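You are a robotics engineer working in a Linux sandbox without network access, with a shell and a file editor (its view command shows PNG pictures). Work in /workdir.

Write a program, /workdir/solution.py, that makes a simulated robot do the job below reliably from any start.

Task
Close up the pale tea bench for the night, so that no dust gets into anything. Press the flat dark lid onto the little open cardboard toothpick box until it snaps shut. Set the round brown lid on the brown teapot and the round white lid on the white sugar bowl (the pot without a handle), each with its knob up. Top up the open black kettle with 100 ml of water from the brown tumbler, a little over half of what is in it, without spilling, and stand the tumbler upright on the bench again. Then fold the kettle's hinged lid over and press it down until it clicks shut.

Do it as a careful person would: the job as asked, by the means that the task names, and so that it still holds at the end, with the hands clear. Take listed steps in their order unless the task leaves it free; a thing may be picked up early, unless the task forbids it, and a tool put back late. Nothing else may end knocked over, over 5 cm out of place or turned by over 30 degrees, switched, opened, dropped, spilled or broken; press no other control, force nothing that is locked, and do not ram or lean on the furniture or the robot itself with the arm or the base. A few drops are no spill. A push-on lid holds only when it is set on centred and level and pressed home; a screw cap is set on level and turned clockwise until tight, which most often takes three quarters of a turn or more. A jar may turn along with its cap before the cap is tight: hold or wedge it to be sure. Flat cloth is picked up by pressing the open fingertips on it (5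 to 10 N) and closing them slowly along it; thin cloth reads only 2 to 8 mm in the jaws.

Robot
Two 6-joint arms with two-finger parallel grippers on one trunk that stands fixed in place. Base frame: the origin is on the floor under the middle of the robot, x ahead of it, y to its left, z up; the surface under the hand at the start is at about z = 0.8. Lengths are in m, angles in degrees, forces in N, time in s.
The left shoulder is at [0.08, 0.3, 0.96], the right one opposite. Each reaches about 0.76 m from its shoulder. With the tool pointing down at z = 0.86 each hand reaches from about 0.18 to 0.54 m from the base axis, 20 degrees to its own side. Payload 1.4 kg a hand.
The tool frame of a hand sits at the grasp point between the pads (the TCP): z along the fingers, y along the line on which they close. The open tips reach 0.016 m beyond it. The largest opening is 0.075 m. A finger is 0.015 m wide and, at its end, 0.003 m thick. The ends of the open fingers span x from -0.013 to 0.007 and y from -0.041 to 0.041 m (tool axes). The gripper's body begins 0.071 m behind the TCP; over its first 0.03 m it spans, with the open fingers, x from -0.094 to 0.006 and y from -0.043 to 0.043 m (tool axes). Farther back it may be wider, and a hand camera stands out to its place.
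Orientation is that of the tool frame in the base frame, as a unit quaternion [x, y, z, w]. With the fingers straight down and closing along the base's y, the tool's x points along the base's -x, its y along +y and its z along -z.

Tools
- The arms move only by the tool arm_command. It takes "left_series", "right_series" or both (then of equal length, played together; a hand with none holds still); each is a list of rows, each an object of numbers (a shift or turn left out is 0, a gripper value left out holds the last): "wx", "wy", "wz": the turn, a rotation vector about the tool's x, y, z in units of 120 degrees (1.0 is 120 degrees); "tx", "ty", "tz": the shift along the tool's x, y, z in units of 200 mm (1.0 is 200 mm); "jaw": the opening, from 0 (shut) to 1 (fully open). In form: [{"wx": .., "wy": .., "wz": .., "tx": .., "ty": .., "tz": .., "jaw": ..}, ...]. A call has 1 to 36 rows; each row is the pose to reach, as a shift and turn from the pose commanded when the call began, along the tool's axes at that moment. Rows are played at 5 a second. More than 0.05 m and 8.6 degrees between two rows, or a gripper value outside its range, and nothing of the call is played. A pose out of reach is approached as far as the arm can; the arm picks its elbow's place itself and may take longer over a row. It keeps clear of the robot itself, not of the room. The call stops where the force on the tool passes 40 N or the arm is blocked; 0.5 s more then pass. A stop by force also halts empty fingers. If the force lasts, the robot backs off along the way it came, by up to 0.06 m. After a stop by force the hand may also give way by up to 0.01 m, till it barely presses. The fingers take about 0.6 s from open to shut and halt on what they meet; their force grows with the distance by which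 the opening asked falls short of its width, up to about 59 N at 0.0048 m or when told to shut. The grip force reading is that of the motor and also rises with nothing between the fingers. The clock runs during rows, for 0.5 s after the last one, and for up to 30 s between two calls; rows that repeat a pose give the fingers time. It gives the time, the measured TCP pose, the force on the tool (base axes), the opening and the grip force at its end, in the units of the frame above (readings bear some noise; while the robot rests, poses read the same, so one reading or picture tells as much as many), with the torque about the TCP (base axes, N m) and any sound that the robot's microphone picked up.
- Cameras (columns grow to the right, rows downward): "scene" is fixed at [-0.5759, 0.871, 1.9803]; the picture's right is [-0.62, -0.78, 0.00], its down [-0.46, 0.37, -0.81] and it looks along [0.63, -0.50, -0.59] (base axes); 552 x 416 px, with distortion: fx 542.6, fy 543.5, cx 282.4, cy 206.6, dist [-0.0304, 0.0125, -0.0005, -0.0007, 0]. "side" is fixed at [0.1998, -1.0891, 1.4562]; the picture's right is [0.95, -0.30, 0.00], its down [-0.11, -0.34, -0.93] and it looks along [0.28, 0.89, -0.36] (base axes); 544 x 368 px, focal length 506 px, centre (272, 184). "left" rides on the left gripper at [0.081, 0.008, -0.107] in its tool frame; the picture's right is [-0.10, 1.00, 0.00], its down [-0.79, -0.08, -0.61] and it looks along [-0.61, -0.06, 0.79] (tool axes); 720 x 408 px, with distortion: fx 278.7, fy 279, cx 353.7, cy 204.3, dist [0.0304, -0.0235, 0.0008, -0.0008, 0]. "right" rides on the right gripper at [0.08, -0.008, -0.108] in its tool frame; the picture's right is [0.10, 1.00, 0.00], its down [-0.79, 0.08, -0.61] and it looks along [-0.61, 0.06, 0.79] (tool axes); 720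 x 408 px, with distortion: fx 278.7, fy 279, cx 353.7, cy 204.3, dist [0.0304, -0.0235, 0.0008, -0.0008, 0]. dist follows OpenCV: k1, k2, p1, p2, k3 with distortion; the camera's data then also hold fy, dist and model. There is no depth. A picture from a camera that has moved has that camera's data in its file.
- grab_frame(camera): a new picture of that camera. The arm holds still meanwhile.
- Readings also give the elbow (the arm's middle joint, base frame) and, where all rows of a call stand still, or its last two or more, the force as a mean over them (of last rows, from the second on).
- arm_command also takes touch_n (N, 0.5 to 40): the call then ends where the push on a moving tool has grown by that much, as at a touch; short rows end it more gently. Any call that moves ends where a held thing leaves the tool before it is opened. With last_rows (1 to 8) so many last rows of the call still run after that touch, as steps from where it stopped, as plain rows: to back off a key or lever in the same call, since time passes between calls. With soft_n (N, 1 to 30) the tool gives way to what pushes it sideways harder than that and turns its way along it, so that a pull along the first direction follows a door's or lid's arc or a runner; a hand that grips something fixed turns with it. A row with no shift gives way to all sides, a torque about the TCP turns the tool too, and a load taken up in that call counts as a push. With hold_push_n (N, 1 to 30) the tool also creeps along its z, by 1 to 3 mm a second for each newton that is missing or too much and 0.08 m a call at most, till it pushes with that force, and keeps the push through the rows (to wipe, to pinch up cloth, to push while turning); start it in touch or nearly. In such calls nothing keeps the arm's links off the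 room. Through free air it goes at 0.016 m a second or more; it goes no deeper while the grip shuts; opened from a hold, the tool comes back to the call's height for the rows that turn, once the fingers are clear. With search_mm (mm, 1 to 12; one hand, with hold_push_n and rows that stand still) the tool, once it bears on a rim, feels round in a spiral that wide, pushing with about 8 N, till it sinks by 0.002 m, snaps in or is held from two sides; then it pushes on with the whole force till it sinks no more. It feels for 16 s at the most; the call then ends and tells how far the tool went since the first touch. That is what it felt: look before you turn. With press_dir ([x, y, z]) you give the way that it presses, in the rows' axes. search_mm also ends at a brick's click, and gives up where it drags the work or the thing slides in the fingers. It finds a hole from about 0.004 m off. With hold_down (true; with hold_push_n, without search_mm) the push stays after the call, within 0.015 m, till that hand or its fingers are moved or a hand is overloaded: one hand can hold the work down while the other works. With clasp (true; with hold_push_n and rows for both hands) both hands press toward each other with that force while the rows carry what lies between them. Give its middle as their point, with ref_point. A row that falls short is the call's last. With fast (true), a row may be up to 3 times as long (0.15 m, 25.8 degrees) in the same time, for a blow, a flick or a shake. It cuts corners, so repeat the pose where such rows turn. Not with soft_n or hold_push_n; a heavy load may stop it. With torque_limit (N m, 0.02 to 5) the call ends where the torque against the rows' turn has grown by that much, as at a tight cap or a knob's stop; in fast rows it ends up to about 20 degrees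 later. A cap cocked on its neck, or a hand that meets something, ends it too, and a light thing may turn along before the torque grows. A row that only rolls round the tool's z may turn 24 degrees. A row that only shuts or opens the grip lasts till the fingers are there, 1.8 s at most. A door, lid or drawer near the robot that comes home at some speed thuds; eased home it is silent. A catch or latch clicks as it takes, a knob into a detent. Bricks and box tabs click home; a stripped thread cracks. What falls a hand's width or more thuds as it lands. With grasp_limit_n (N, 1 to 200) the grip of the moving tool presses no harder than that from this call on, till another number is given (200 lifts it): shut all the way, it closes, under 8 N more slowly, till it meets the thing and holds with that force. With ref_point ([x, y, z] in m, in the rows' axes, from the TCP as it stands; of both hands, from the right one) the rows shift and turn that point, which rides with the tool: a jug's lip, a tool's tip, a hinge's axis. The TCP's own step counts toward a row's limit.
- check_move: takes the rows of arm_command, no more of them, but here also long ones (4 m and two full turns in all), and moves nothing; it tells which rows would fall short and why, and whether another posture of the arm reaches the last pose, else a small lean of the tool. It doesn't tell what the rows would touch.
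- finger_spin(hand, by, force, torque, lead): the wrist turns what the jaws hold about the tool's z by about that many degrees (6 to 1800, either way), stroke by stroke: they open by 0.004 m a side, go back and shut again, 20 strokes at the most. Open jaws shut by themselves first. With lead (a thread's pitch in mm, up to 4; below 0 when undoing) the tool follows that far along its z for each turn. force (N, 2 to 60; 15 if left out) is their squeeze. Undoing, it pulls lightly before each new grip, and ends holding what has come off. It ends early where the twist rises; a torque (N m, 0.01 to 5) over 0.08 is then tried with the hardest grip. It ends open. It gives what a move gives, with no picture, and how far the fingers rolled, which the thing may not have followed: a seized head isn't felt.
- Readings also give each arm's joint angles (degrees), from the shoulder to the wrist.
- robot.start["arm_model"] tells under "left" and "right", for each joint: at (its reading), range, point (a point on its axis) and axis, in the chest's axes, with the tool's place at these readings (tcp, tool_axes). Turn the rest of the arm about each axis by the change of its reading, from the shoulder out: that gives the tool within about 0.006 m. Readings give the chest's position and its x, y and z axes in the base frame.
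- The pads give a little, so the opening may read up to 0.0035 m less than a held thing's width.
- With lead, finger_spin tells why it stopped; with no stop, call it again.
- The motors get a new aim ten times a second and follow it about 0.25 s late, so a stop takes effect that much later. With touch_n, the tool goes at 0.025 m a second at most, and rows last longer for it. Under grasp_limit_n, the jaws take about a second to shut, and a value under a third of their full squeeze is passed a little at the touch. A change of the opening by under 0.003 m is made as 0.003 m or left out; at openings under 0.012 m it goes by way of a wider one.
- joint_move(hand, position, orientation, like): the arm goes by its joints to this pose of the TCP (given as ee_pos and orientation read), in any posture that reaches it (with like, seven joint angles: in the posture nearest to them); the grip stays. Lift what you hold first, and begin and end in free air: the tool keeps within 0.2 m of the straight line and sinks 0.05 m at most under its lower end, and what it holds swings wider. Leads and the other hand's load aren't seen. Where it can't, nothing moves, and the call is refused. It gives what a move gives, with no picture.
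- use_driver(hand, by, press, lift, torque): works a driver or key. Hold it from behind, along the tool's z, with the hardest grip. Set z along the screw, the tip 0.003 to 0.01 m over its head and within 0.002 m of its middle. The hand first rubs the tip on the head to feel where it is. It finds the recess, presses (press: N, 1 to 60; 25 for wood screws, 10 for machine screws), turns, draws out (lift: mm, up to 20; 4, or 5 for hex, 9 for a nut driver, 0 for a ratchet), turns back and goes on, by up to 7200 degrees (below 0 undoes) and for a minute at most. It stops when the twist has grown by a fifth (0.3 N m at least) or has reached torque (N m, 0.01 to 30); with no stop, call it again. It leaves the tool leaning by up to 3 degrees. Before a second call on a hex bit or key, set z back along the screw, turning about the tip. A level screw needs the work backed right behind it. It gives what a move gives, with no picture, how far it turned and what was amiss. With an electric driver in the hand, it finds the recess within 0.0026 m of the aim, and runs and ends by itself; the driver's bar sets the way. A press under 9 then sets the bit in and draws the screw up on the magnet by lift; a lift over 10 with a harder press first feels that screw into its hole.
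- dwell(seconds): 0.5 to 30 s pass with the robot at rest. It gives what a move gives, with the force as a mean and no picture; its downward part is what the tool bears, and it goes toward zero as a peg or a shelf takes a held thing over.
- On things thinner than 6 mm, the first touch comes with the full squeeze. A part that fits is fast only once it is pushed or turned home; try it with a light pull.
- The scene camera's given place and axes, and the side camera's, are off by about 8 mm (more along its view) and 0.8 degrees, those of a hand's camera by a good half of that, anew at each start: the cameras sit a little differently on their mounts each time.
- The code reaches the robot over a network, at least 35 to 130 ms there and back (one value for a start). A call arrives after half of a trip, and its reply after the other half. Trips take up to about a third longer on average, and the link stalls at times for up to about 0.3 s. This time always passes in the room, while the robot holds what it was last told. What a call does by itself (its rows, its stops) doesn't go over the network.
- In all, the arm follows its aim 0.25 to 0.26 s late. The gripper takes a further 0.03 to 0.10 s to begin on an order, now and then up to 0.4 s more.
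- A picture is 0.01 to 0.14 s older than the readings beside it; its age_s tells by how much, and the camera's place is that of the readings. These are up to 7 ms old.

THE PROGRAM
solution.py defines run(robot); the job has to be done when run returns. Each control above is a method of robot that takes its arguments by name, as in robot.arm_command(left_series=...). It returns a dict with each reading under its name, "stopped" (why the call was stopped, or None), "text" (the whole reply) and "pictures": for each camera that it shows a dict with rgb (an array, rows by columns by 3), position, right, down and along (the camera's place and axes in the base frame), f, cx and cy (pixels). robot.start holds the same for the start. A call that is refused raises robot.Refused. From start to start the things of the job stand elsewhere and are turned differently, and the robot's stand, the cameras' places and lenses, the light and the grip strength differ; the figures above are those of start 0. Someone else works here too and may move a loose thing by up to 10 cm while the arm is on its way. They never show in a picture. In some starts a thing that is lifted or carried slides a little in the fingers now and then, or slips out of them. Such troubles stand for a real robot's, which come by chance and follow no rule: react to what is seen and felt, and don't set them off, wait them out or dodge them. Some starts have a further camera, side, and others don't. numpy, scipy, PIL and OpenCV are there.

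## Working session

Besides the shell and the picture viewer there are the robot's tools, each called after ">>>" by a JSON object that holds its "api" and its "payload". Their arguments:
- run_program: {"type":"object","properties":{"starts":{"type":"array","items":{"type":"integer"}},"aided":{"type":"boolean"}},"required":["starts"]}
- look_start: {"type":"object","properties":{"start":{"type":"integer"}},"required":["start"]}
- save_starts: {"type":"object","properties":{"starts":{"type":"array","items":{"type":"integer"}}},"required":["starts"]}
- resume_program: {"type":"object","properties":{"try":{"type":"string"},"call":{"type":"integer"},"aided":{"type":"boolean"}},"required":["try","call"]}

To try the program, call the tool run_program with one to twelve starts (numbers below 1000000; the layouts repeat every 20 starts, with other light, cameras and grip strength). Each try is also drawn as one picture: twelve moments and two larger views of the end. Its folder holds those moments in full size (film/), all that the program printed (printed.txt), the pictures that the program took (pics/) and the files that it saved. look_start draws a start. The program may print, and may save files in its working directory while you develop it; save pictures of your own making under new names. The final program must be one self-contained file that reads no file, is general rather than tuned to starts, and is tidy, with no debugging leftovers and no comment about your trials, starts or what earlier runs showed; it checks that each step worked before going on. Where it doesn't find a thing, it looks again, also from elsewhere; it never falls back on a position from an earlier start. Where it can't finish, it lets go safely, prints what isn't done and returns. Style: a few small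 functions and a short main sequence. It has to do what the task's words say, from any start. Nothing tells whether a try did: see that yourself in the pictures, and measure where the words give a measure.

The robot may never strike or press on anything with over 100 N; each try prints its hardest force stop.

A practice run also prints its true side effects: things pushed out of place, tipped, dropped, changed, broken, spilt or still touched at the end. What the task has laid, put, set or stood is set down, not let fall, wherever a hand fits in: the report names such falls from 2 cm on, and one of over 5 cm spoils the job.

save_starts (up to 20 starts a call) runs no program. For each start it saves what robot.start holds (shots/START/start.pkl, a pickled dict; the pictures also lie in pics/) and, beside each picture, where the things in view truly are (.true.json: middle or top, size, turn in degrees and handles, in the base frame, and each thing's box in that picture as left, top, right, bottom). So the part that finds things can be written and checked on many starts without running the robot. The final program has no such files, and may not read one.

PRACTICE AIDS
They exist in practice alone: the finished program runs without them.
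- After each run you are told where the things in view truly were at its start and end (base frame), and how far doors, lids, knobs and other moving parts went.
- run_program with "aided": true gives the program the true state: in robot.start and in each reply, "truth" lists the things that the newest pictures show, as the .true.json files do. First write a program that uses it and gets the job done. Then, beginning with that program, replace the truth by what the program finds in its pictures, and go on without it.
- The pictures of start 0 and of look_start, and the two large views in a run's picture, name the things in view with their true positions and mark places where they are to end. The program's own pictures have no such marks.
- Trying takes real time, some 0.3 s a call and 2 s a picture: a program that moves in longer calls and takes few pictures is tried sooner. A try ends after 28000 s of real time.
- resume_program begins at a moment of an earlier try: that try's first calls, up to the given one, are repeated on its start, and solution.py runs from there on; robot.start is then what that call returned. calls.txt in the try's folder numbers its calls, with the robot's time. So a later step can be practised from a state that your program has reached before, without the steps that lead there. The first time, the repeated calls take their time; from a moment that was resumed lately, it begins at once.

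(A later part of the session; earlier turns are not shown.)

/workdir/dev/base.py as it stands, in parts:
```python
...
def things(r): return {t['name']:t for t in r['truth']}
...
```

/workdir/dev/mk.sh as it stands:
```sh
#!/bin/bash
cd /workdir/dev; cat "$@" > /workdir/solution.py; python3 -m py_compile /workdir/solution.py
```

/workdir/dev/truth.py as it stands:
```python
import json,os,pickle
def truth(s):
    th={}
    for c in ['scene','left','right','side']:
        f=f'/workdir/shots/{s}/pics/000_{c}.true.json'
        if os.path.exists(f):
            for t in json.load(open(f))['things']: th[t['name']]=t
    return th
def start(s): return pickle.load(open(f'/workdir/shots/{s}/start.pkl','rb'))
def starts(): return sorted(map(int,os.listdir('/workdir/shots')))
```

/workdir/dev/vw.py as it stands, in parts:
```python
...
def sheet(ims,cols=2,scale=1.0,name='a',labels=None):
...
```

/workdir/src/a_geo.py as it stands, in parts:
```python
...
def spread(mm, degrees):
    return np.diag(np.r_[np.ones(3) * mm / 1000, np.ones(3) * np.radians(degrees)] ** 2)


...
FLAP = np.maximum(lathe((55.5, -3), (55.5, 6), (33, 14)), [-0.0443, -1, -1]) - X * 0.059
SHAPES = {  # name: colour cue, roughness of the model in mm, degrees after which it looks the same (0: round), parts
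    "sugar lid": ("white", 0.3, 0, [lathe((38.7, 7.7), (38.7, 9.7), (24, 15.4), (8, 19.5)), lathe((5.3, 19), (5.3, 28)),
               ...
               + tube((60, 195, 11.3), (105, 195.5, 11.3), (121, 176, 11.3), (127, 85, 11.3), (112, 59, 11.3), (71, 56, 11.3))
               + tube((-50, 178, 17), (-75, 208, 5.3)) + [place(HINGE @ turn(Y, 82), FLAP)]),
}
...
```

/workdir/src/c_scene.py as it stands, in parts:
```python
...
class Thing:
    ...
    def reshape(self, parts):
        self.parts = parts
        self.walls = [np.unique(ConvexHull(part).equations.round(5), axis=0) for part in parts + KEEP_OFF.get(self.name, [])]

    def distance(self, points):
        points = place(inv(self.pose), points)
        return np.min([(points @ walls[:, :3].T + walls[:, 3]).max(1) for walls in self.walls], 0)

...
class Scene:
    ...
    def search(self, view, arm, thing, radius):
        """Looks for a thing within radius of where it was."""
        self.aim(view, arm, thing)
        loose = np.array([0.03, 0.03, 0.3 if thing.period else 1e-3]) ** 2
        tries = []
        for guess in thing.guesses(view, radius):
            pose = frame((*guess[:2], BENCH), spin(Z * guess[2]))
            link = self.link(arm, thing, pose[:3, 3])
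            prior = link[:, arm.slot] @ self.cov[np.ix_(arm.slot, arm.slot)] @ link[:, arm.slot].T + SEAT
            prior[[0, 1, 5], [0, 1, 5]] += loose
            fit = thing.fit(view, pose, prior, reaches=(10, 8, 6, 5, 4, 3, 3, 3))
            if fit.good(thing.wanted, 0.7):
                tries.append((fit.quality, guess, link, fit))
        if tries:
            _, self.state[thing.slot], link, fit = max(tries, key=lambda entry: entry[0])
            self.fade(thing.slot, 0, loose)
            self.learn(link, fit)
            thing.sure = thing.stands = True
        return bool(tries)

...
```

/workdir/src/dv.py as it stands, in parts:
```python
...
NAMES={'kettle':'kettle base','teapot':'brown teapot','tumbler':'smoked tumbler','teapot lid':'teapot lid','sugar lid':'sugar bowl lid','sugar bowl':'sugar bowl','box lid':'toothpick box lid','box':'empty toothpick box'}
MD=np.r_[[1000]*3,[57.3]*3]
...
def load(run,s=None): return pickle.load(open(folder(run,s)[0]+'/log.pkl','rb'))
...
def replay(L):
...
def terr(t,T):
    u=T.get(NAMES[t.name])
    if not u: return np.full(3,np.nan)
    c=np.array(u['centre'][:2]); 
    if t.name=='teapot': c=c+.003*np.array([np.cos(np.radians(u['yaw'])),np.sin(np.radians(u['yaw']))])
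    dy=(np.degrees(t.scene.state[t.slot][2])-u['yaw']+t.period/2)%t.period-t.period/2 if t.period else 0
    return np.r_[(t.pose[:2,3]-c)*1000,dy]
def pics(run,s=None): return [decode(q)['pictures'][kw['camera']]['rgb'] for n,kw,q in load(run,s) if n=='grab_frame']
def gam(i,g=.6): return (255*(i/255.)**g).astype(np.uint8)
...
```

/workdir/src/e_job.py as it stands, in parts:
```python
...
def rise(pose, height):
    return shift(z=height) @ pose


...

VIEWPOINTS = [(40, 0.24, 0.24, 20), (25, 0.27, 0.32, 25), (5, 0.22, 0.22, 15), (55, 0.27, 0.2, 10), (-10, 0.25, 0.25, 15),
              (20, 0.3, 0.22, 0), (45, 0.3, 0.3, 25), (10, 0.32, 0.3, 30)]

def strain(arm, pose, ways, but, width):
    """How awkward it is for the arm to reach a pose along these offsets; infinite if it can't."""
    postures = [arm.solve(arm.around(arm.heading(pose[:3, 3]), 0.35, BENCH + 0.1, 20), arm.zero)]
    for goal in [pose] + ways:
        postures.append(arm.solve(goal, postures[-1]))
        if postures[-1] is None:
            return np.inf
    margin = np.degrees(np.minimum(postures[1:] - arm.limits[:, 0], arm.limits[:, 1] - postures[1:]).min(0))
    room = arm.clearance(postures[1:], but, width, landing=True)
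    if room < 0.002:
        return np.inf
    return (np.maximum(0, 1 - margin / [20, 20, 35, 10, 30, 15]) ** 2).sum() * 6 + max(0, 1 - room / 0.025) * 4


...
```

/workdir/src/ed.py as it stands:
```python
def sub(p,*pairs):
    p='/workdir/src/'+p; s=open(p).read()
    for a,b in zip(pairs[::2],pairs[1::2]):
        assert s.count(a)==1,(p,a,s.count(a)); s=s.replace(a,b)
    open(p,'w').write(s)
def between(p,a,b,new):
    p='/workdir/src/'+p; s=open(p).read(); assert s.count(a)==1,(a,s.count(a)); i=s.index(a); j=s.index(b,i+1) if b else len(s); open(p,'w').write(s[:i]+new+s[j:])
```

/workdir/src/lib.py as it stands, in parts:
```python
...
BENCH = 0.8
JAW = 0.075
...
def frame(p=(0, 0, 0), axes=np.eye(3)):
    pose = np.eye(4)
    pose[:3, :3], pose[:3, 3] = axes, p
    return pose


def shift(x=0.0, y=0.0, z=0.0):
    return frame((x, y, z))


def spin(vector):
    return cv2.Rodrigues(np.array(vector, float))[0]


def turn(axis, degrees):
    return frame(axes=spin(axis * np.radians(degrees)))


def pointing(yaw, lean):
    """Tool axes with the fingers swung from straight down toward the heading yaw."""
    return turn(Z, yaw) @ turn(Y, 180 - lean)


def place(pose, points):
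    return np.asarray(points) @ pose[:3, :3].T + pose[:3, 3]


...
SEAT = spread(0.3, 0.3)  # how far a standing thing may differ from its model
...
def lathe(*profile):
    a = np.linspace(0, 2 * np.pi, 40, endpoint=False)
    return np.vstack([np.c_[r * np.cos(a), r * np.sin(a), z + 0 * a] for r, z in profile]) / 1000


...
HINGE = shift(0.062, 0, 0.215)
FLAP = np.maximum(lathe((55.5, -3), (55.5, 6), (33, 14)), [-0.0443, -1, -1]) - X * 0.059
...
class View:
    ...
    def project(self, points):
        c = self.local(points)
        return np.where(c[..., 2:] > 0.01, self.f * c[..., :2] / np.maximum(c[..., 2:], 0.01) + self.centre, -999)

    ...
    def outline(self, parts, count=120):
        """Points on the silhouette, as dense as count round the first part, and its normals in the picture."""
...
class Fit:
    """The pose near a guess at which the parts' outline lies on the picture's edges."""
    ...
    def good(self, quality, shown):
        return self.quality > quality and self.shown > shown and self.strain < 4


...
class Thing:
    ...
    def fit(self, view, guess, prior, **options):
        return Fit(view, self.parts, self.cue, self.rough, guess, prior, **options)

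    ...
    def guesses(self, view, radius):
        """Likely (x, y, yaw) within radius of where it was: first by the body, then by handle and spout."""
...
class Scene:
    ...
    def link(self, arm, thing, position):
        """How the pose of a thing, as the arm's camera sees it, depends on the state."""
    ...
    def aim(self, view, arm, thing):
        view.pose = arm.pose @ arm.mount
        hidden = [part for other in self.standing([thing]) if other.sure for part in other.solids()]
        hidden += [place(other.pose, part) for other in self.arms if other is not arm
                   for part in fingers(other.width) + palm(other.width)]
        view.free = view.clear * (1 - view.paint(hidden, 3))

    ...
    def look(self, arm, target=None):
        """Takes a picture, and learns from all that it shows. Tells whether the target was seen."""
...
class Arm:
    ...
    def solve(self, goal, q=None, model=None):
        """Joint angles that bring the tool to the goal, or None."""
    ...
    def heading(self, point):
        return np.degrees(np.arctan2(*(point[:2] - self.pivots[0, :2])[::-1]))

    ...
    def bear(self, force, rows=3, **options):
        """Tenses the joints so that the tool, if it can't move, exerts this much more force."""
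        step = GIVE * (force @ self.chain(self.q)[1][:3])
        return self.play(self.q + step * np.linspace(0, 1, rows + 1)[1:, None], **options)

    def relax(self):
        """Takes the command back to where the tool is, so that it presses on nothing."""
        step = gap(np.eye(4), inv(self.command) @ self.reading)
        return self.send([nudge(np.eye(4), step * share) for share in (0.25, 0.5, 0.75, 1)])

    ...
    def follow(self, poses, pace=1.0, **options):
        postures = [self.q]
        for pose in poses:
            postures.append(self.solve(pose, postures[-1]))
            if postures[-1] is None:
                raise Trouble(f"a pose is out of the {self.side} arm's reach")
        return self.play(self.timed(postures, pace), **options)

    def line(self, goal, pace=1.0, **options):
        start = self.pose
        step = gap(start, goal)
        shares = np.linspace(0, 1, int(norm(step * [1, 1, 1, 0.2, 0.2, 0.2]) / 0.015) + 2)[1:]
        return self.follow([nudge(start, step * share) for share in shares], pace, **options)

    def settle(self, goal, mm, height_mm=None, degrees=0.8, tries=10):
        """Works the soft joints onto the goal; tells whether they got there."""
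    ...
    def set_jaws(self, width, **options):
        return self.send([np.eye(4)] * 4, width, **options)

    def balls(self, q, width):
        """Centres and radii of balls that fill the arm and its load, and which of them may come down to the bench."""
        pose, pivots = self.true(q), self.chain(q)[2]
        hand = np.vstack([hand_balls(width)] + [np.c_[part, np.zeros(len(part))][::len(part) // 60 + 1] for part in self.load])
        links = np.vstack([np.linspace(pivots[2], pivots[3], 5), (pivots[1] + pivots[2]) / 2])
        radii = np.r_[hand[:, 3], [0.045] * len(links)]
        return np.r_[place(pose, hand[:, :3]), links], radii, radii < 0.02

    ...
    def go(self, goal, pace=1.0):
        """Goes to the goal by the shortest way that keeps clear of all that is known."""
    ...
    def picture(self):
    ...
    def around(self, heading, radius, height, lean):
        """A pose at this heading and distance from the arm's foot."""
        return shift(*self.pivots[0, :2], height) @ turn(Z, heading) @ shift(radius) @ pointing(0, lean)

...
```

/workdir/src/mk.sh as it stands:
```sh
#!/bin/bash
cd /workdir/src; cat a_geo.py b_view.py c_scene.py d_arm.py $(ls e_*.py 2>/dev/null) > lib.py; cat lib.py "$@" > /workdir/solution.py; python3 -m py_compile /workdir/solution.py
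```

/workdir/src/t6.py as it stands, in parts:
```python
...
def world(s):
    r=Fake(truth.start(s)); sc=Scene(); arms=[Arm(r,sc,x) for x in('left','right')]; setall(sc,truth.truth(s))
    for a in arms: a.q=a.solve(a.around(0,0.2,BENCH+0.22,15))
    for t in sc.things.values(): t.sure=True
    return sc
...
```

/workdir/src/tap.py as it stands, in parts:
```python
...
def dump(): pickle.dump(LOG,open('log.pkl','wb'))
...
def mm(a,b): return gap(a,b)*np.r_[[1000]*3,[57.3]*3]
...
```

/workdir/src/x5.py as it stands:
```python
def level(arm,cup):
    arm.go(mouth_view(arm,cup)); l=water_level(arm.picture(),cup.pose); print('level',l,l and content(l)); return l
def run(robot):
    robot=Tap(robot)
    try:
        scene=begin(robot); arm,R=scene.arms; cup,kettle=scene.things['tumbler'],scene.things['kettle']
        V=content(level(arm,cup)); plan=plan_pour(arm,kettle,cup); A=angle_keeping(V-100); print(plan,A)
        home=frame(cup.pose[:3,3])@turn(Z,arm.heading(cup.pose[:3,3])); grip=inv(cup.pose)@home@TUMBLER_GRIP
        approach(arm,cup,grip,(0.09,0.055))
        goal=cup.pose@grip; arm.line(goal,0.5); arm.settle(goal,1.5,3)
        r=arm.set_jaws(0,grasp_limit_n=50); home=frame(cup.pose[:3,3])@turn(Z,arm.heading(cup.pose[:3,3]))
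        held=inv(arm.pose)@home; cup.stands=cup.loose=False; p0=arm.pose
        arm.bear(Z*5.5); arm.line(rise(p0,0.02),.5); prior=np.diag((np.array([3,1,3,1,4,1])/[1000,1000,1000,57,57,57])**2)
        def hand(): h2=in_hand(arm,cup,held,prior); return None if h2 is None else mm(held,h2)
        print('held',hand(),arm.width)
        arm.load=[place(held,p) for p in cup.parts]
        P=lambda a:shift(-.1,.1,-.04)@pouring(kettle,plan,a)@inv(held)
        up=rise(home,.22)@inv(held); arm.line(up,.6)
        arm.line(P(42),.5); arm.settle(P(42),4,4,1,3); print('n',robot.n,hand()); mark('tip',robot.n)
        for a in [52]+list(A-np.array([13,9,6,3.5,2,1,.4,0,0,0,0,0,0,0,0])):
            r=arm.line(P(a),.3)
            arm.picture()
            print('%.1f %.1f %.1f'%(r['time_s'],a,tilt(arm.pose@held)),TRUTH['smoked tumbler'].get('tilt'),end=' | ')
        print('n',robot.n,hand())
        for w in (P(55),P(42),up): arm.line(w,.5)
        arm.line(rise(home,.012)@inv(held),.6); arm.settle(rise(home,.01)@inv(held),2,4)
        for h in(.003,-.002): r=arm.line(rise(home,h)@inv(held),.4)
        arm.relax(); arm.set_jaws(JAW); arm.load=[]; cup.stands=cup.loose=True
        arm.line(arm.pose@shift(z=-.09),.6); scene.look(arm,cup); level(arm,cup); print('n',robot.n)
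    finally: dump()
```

View /workdir/view/a.png

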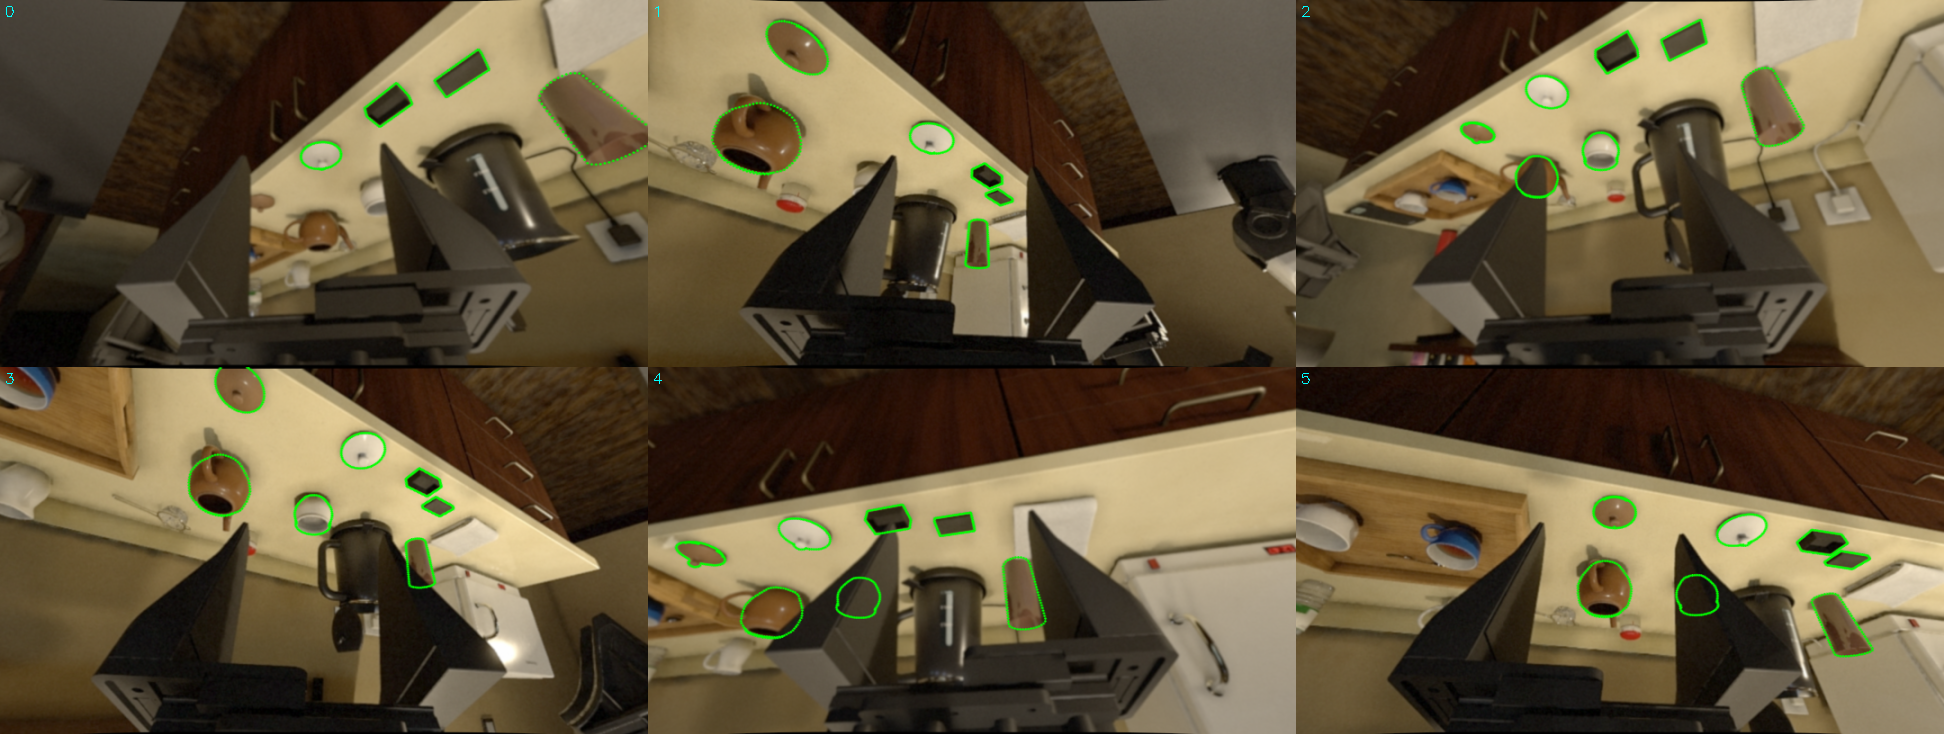

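```bash
cd /workdir/src; cat > t12.py <<'E'
from dv import *
import truth
name=sys.argv[1]
for run,s in [(14,17),(13,12),(12,3),(11,5)]+[(6,s) for s in(0,4,7,9)]:
  o=[]
  for i,(sc,a,T) in enumerate(replay(load(run,s))):
    if i>=(11 if run==14 else 6): break
    k=sc.things[name]; k.loose=False; sc.look(a); v=a.picture(); sc.aim(v,a,k); best=None
    for g in k.guesses(v,2):
        pose=frame((*g[:2],BENCH),spin(Z*g[2])); link=sc.link(a,k,pose[:3,3]); prior=link[:,a.slot]@sc.cov[np.ix_(a.slot,a.slot)]@link[:,a.slot].T+SEAT; prior[[0,1,5],[0,1,5]]+=np.array([.03,.03,.3])**2
        f=k.fit(v,pose,prior,reaches=(10,8,6,5,4,3,3,3)); e=norm(f.pose[:2,3]-truth.truth(s)[NAMES[name]]['centre'][:2]); dy=abs(np.degrees(np.arctan2(f.pose[1,0],f.pose[0,0]))+90)
        o.append('%d%s:q%.2f/s%.2f'%(i,'' if e<.035 and dy<12 else 'X',f.quality,f.shown)+('!' if f.strain>4 else ''))
  print(s,*o)
E
python3 t12.py kettle
```

```text
17 0X:q0.86/s0.38 1X:q0.96/s0.35 1X:q0.68/s0.37 2X:q0.30/s0.38 3:q0.92/s0.69 3:q0.92/s0.69 9:q0.89/s0.68 9X:q0.46/s0.63
12 0:q0.75/s0.74 1X:q0.42/s0.33 1:q0.72/s0.42 2:q0.79/s0.83 2:q0.79/s0.83 3:q0.74/s0.51 3:q0.74/s0.51 4X:q0.89/s0.49 4X:q0.74/s0.43 5X:q0.56/s0.61 5X:q0.42/s0.74
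3 1X:q0.92/s0.32 1X:q0.91/s0.32 2:q0.85/s0.76 2:q0.85/s0.76 3:q0.87/s0.89 3:q0.87/s0.89
5 0X:q0.49/s0.15 2:q0.82/s0.78 2:q0.82/s0.78 3:q0.89/s0.69 3:q0.89/s0.69 4X:q0.27/s0.21
0 2:q0.83/s0.73 3:q0.88/s0.36 5:q0.91/s0.40 5:q0.91/s0.40
4 0:q0.85/s0.33 0:q0.84/s0.33 1:q0.73/s0.76 1:q0.75/s0.76 2:q0.80/s0.70 2:q0.53/s0.70 4X:q0.35/s0.75 4:q0.78/s0.59
7 0X:q0.91/s0.20 0X:q0.91/s0.20 1X:q0.90/s0.30 1X:q0.90/s0.30 2:q0.82/s0.86 3:q0.75/s0.46 3X:q0.38/s0.40 4X:q0.42/s0.28 5:q0.95/s0.25 5:q0.95/s0.25
9 2:q0.80/s0.80 2:q0.80/s0.80 3:q0.81/s0.55 3:q0.81/s0.55 5X:q0.94/s0.25 5X:q0.94/s0.23
```

```bash
cd /workdir/src; python3 - <<'E'
from ed import *
sub('c_scene.py','if fit.good(thing.wanted, 0.7):','if fit.good(thing.wanted, 0.55 if thing.period == 360 else 0.7):')
between('e_job.py','VIEWPOINTS = [','def strain(','''VIEWPOINTS = [(40, 0.24, 0.24, 20), (25, 0.27, 0.32, 25), (22, 0.28, 0.26, 52), (5, 0.22, 0.22, 15), (55, 0.27, 0.2, 10),
              (-10, 0.25, 0.25, 15), (45, 0.3, 0.3, 45), (20, 0.28, 0.2, 0), (5, 0.32, 0.3, 45)]


''')
sub('x5.py',"; level(arm,cup); print('n',robot.n)","""; level(arm,cup); print('n',robot.n)
        arm.go(arm.around(-22,.28,1.06,52)); print(scene.look(arm,kettle)); arm.set_jaws(0,grasp_limit_n=10)
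        F=lambda a,lean:pushing(arm,kettle,a,lean)
        arm.go(F(104,72)@shift(z=-.1)); arm.line(F(104,72),.6); arm.settle(F(104,72),3,tries=3); arm.picture(); print('n',robot.n)
        lid=lambda:TRUTH['kettle lid']['now']
        for A in([92,80,70],[60,50,40],[30,20,10],[4],[0],[-2]):
            arm.follow([F(a,np.interp(a,[10,90],[55,72])) for a in A],.4); arm.picture(); print(A[-1],lid(),arm.force,arm.heard,end=' | ')
        for i in range(10):
            r=arm.bear(-2.5*Z); arm.picture(); print(i,lid(),arm.force,mm(F(0,55),arm.pose)[:3],arm.heard,end=' | ')
            if 'click' in arm.heard: break
        arm.relax(); arm.line(rise(arm.pose,.04)); arm.go(arm.around(-22,.28,1.06,52)); arm.set_jaws(JAW); arm.picture(); print(lid())""")
E
cat > e_shut.py <<'E'


def pushing(arm, kettle, angle, lean):
    """The tool's pose with the shut fingertips on the outside of the kettle's lid, open by angle."""
    tip = place(kettle.pose @ HINGE @ turn(Y, angle), (-0.097, -0.01, 0.017))
    return frame(tip) @ pointing(arm.heading(kettle.pose[:3, 3]) + 5, lean) @ shift(-0.002, 0, -0.012)
E
./mk.sh tap.py x5.py; python3 - <<'E'
from t6 import *
for s in(3,17,12,8):
    sc=world(s); a=sc.arms[0]; k=sc.things['kettle']; a.width=.001; o=[]; q=a.solve(a.around(-15,.5,1.1,60))
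    for ang in(104,82,60,40,20,0):
        q=a.solve(pushing(a,k,ang,np.interp(ang,[10,90],[55,72])),q); k.reshape(k.parts[:-1]+[place(HINGE@turn(Y,min(ang,82)),FLAP)])
        if q is None: o.append('--'); continue
        c,r,_=a.balls(q,.001); d=(k.distance(c)-r)*1000; o.append('J4 %.0f J5 %.0f tip %.0f rest %.0f(%d)'%(*np.degrees(q[2:4]),d[[0,7]].min(),np.delete(d,[0,7]).min(),np.delete(d,[0,7]).argmin()))
    print(s,' | '.join(o))
print([a.solve(a.around(-h,r,BENCH+z,l)) is not None for h,r,z,l in VIEWPOINTS])
E
```

```text
3 -- | -- | -- | -- | -- | --
17 J4 42 J5 23 tip 31 rest 27(1) | J4 43 J5 26 tip -1 rest 1(0) | J4 37 J5 35 tip 0 rest 5(0) | J4 35 J5 39 tip 1 rest 8(0) | J4 35 J5 42 tip 2 rest 9(6) | J4 45 J5 36 tip 1 rest 8(6)
12 J4 99 J5 7 tip 31 rest 28(1) | J4 98 J5 11 tip -1 rest 2(0) | J4 96 J5 18 tip 0 rest 5(0) | J4 96 J5 21 tip 1 rest 8(0) | J4 97 J5 23 tip 2 rest 9(6) | J4 101 J5 19 tip 1 rest 8(6)
8 J4 94 J5 7 tip 31 rest 25(2) | J4 95 J5 11 tip -1 rest 1(0) | J4 93 J5 18 tip 0 rest 5(0) | J4 93 J5 22 tip 1 rest 8(0) | J4 95 J5 23 tip 2 rest 9(6) | J4 100 J5 19 tip 1 rest 8(6)
[True, True, True, True, True, True, True, True, True]
```

```bash
cd /workdir/src; python3 - <<'E'
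from t6 import *
for s in(3,):
  for lean in(65,70,75,80,85):
    sc=world(s); a=sc.arms[0]; k=sc.things['kettle']; a.width=.001; o=[]; q0=a.solve(a.around(-15,.5,1.1,60))
    for ang in(104,82,60,40,20,0):
        q=a.solve(pushing(a,k,ang,lean),q0); k.reshape(k.parts[:-1]+[place(HINGE@turn(Y,min(ang,82)),FLAP)])
        if q is None: o.append('--'); continue
        c,r,_=a.balls(q,.001); d=(k.distance(c)-r)*1000; o.append('J4 %.0f tip %.0f rest %.0f(%d)'%(np.degrees(q[2]),d[[0,7]].min(),np.delete(d,[0,7]).min(),np.delete(d,[0,7]).argmin()))
    print(lean,' | '.join(o))
E
```

```text
65 -- | -- | -- | J4 22 tip 1 rest 7(0) | J4 47 tip 2 rest 9(6) | J4 60 tip 1 rest 8(6)
70 -- | -- | J4 24 tip 0 rest 4(0) | J4 47 tip 1 rest 7(0) | J4 60 tip 2 rest 8(6) | J4 70 tip 1 rest 7(6)
75 -- | J4 28 tip -1 rest -0(0) | J4 47 tip 0 rest 3(0) | J4 60 tip 1 rest 6(0) | J4 70 tip 2 rest 7(6) | J4 78 tip 1 rest 7(6)
80 J4 35 tip 31 rest 19(2) | J4 47 tip -1 rest -1(0) | J4 59 tip 0 rest 2(0) | J4 69 tip 1 rest 5(0) | J4 77 tip 2 rest 6(6) | J4 84 tip 1 rest 6(6)
85 J4 49 tip 31 rest 17(2) | J4 58 tip -1 rest -3(1) | J4 68 tip 0 rest 1(0) | J4 76 tip 1 rest 4(0) | J4 84 tip 1 rest 6(6) | J4 89 tip 1 rest 5(6)
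```

```bash
cd /workdir/src; python3 - <<'E'
from ed import *
sub('e_shut.py','def pushing(arm, kettle, angle, lean):','def pushing(arm, kettle, angle):')
sub('e_shut.py','+ 5, lean)','+ 8, np.interp(angle, [0, 82], [65, 80]))')
sub('x5.py','F=lambda a,lean:pushing(arm,kettle,a,lean)','F=lambda a,lean:pushing(arm,kettle,a)')
E
./mk.sh tap.py x5.py
```

```text
(no output)
```

>>> {"api": "run_program", "payload": {"starts": [17], "aided": true}}

```text
start 17: the program ran to its end; ended at 152 s after 110 calls; force stops 0; side effects: spilled 49 ml or g; spilled 41 ml, which were soaked up; something was spilt; picture: runs/015_start17/film.png
truly, at the start (base frame, m): empty toothpick box middle [0.44, 0.13, 0.81], turned 91.0 degrees; teapot lid middle [0.455, -0.242, 0.816], turned 64.0 degrees; brown teapot middle [0.635, -0.225, 0.847], turned -157.0 degrees; sugar bowl lid middle [0.446, -0.023, 0.818], turned -161.0 degrees; sugar bowl middle [0.63, -0.02, 0.832], turned 90.0 degrees; smoked tumbler middle [0.63, 0.33, 0.865], turned 90.0 degrees; kettle middle [0.69, 0.137, 0.914], turned -90.0 degrees; tea bench top [0.63, -0.1, 0.8], turned 90.0 degrees; kettle lid middle [0.691, 0.115, 1.072], turned to 82.0 degrees (shut 0.0, open 82.0); toothpick box lid middle [0.48, 0.23, 0.804], turned 90.0 degrees; white guest towel middle [0.524, 0.39, 0.812], its own corners [[0.578, 0.328, 0.803], [0.581, 0.333, 0.809], [0.603, 0.347, 0.807], [0.579, 0.326, 0.819]], 29% lying open; blue teacup middle [0.55, -0.5, 0.836], turned -140.0 degrees; kettle switch middle [0.593, 0.113, 0.838], turned to 0.0 degrees (shut 0.0, open 14.0); kettle base middle [0.69, 0.168, 0.811], turned -90.0 degrees; tea tray middle [0.59, -0.59, 0.825], turned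 90.0 degrees; towel warmer switch middle [0.638, 0.59, 0.834], turned to -7.0 degrees (shut -7.0, open 7.0)
truly, at the end (base frame, m): empty toothpick box middle [0.44, 0.13, 0.81], turned 91.0 degrees; teapot lid middle [0.455, -0.242, 0.816], turned 64.0 degrees; brown teapot middle [0.635, -0.225, 0.847], turned -157.0 degrees; sugar bowl lid middle [0.446, -0.023, 0.818], turned -161.0 degrees; sugar bowl middle [0.63, -0.02, 0.832], turned 90.0 degrees; smoked tumbler middle [0.632, 0.33, 0.865], turned 88.0 degrees; kettle middle [0.69, 0.137, 0.914], turned -90.0 degrees; tea bench top [0.63, -0.1, 0.8], turned 90.0 degrees; kettle lid middle [0.691, 0.165, 1.015], turned to -0.0 degrees (shut 0.0, open 82.0); toothpick box lid middle [0.48, 0.23, 0.804], turned 90.0 degrees; kettle switch middle [0.593, 0.113, 0.838], turned to 0.0 degrees (shut 0.0, open 14.0); white guest towel middle [0.524, 0.39, 0.811], its own corners [[0.578, 0.328, 0.803], [0.581, 0.333, 0.809], [0.603, 0.347, 0.806], [0.579, 0.326, 0.818]], 29% lying open; kettle base middle [0.69, 0.168, 0.811], turned -90.0 degrees; blue teacup middle [0.55, -0.5, 0.836], turned -140.0 degrees
truly, parts that move: kettle lid turns from 0 (shut) to 82 (open) degrees: 82 at the start, -0 to 82 on the way, -0 at the end; kettle switch turns from 0 (shut) to 14 (open) degrees: 0 at the start, 0 to 0 on the way, 0 at the end; towel warmer switch turns from -7 (shut) to 7 (open) degrees: -7 at the start, -7 to -7 on the way, -7 at the end; dial turns from 0 (shut) to 355 (open) degrees: 0 at the start, 0 to 0 on the way, 0 at the end
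level 79.53726061328177 177.9857020849558
55 73.21163768162913
held [-0.   0.1 -0.4  0.  -0.6 -0.1] 0.066
n 35 [-0.1  0.4  0.3  0.1  0.4 -0.3]
67.6 52.0 50.2 50 | 70.1 60.2 60.2 60 | 71.5 64.2 63.7 64 | 72.8 67.2 68.0 68 | 73.8 69.7 69.8 70 | 74.8 71.2 71.7 71 | 75.7 72.2 72.0 71 | 76.5 72.8 73.2 72 | 77.3 73.2 73.4 73 | 78.2 73.2 73.6 73 | 79.0 73.2 73.5 73 | 79.9 73.2 73.5 73 | 80.7 73.2 73.5 73 | 81.5 73.2 73.1 72 | 82.4 73.2 73.1 72 | 83.3 73.2 72.8 72 | n 68 [-0.  -0.1  0.   0.   0.2 -0. ]
level 44.22015562758928 87.69677451417728
n 84
True
n 91
70 -0.0 [-6.   1.4 -3.9] heard: click | 40 -0.0 [ 3.8 -1.3  0.8] heard: click | 10 -0.0 [-5.4  0.4 -0.8] heard: click | 4 -0.0 [-4.7  1.  -0.6] heard: click | 0 -0.0 [ 0.7 -0.3  1.8] heard: click | -2 -0.0 [ 4.6 -1.1  2.7] heard: click | 0 -0.0 [1.6 0.1 3.8] [ 1.1  1.1 -7.3] heard: click | -0.0
```

```bash
cd /workdir/src
python3 - <<'E'
from dv import *
L=load(15)
for n,kw,q in L:
    if n=='arm_command' and 'heard' in q['text']: print([l for l in q['text'].split('\n') if 'heard' in l])
P=pics(15); print(len(P))
sheet([gam(P[i][100:408,180:540],.5) for i in (-11,-10,-9,-8,-3,-1)],3,1.6)
E
```

```text
['heard: click']
40
```

View /workdir/view/a.png

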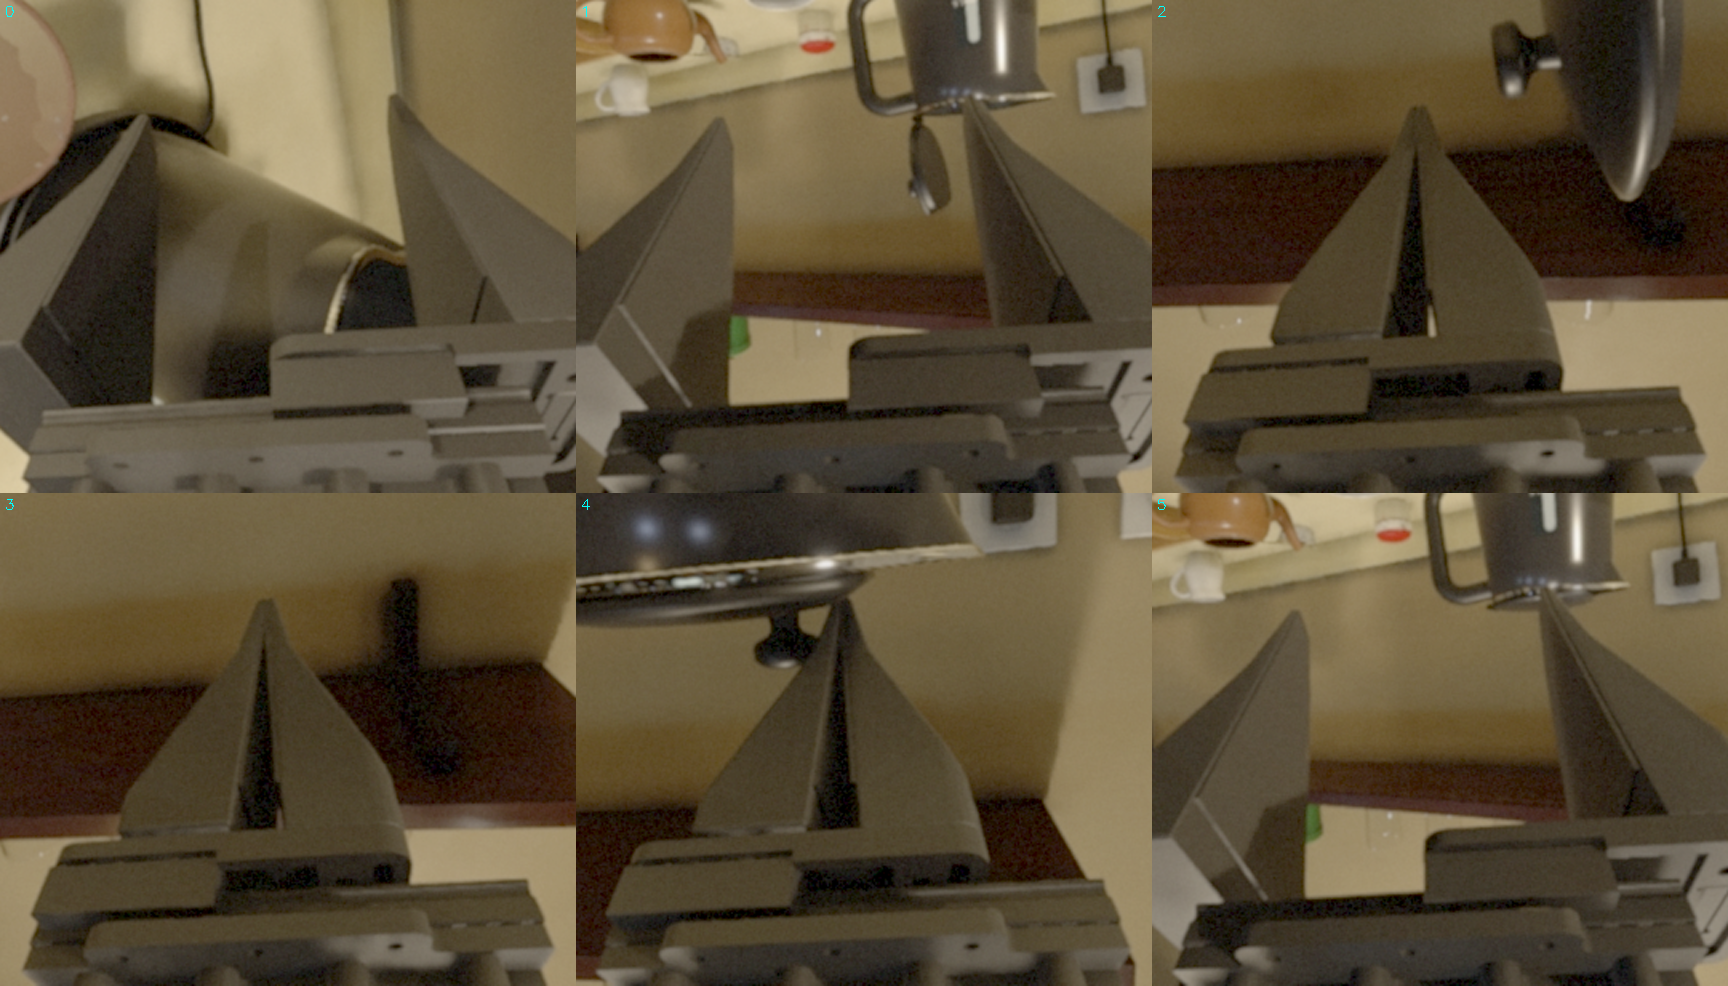

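```bash
cd /workdir/src; cat > t13.py <<'E'
from dv import *
import os
if not os.path.exists('K.pkl'):
    out=[]
    for i,(sc,a,T) in enumerate(replay(load(15,17))):
        if i in(0,1,2,3,4,5,7,8,28,30): print(i,sc.look(a,sc.things['kettle']),terr(sc.things['kettle'],T))
        if i in(31,37): out.append((a.picture(),sc.things['kettle'].pose,a.pose))
    pickle.dump(out,open('K.pkl','wb'))
V=pickle.load(open('K.pkl','rb')); ims=[]
KN=[lathe((5,19.5),(10,22.5),(10.3,26),(7,29.5))-X*.0746,lathe((4,12),(4,22))-X*.0746]
for (v,k,tp),ang in zip(V,(82,0)):
    F=k@HINGE@turn(Y,ang); parts=[place(F,p) for p in [FLAP]+KN]
    c=v.project(place(F,(-.07,0,.015))).astype(int); im=cv2.resize(gam(v.rgb,.5),None,fx=4,fy=4,interpolation=cv2.INTER_CUBIC)
    for u in v.project(v.outline(parts,150)[0]): cv2.circle(im,(int(u[0]*4+1.5),int(u[1]*4+1.5)),1,(0,255,0),-1)
    ims.append(im[max(0,c[1]*4-400):c[1]*4+400,c[0]*4-420:c[0]*4+420])
sheet(ims,2)
E
python3 t13.py
```

```text
0 False [-690. -168.   90.]
1 False [-690. -168.   90.]
2 False [-690. -168.   90.]
3 True [ 4.2 -7.8  0.4]
4 True [ 2.  -3.7 -0.4]
5 True [ 3.1 -3.1  0.9]
7 True [ 1.2 -0.5  0.3]
8 True [0.9 0.  0.1]
28 True [0.5 0.7 0.2]
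30 True [-0.2 -0.1 -0.4]
```

View /workdir/view/a.png

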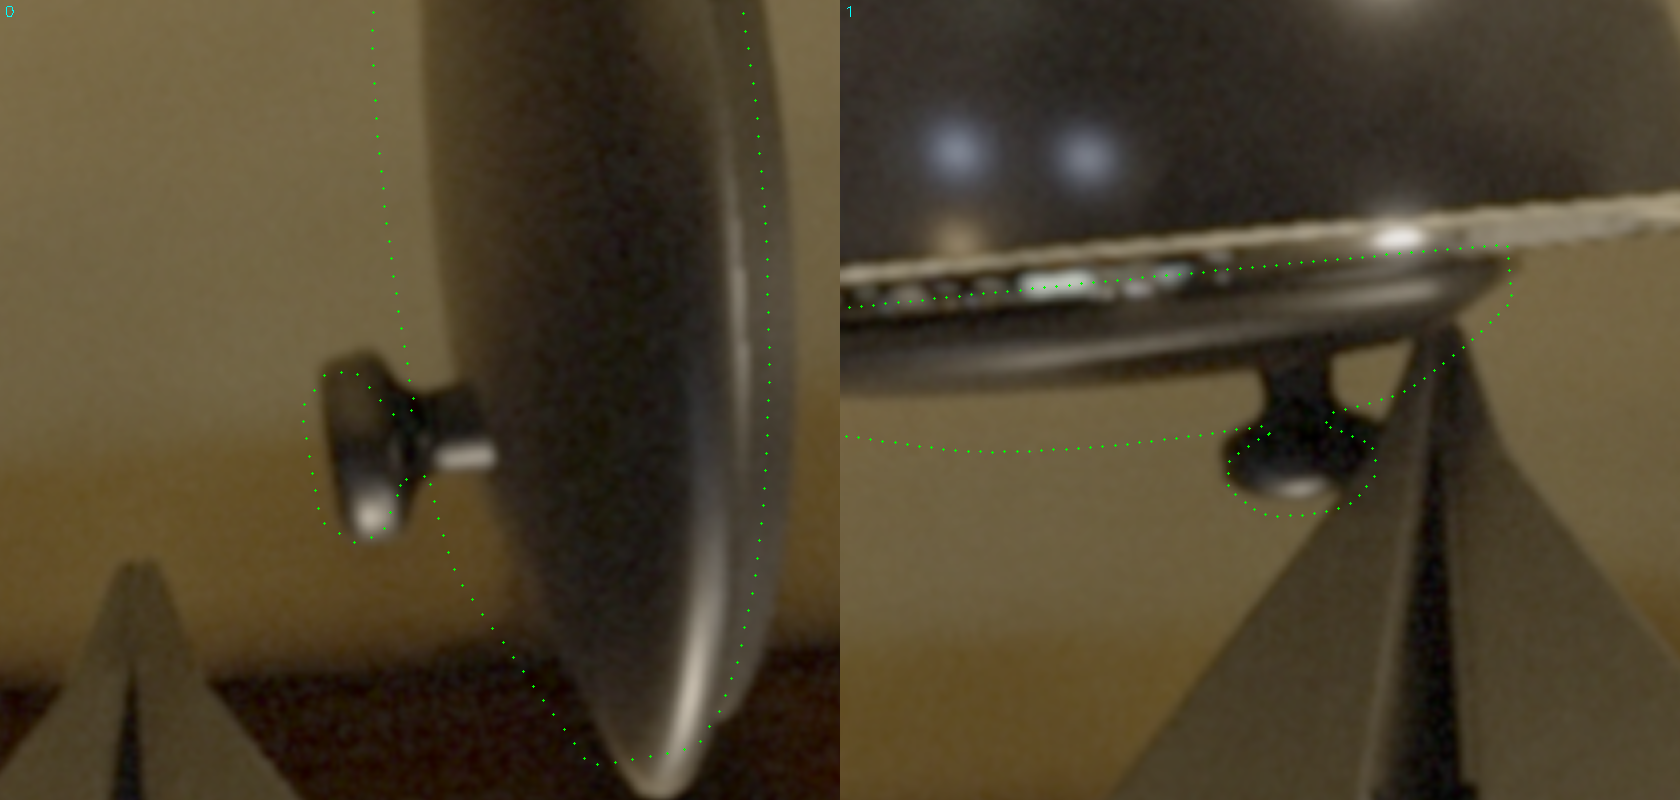

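```bash
cd /workdir/src; python3 - <<'E'
from ed import *
between('a_geo.py','FLAP = ','SHAPES = ','''FLAP = [np.maximum(lathe((50, -6), (57, -1), (57, 1.5), (45, 4.5), (25, 7.5), (5, 8.5)) - X * 0.0595, [-1, -1, -1]),
        lathe((4.8, 6), (4.8, 18)) - X * 0.0746, lathe((5.5, 17), (10.8, 20.3), (11, 23.5), (8, 27)) - X * 0.0746]
''')
sub('a_geo.py','[place(HINGE @ turn(Y, 82), FLAP)]','[place(HINGE @ turn(Y, 82), part) for part in FLAP]')
sub('t13.py','[FLAP]+KN','FLAP')
sub('t13.py','F=k@HINGE@turn(Y,ang);',"F=k@HINGE@turn(Y,ang); f=Fit(v,FLAP[::-1] if ang==0 else FLAP,'dark',1,F,spread(3,.3)); print(f.quality,f.shown,f.step*MD); F=f.pose;")
E
./mk.sh; python3 t13.py
```

```text
0.49304817654064836 0.7428571428571429 [ 0.8 -1.4 -1.1 -0.   0.  -0. ]
0.7544408051306914 0.8787878787878788 [-2.8  1.3  0.3 -0.1 -0.1  0. ]
```

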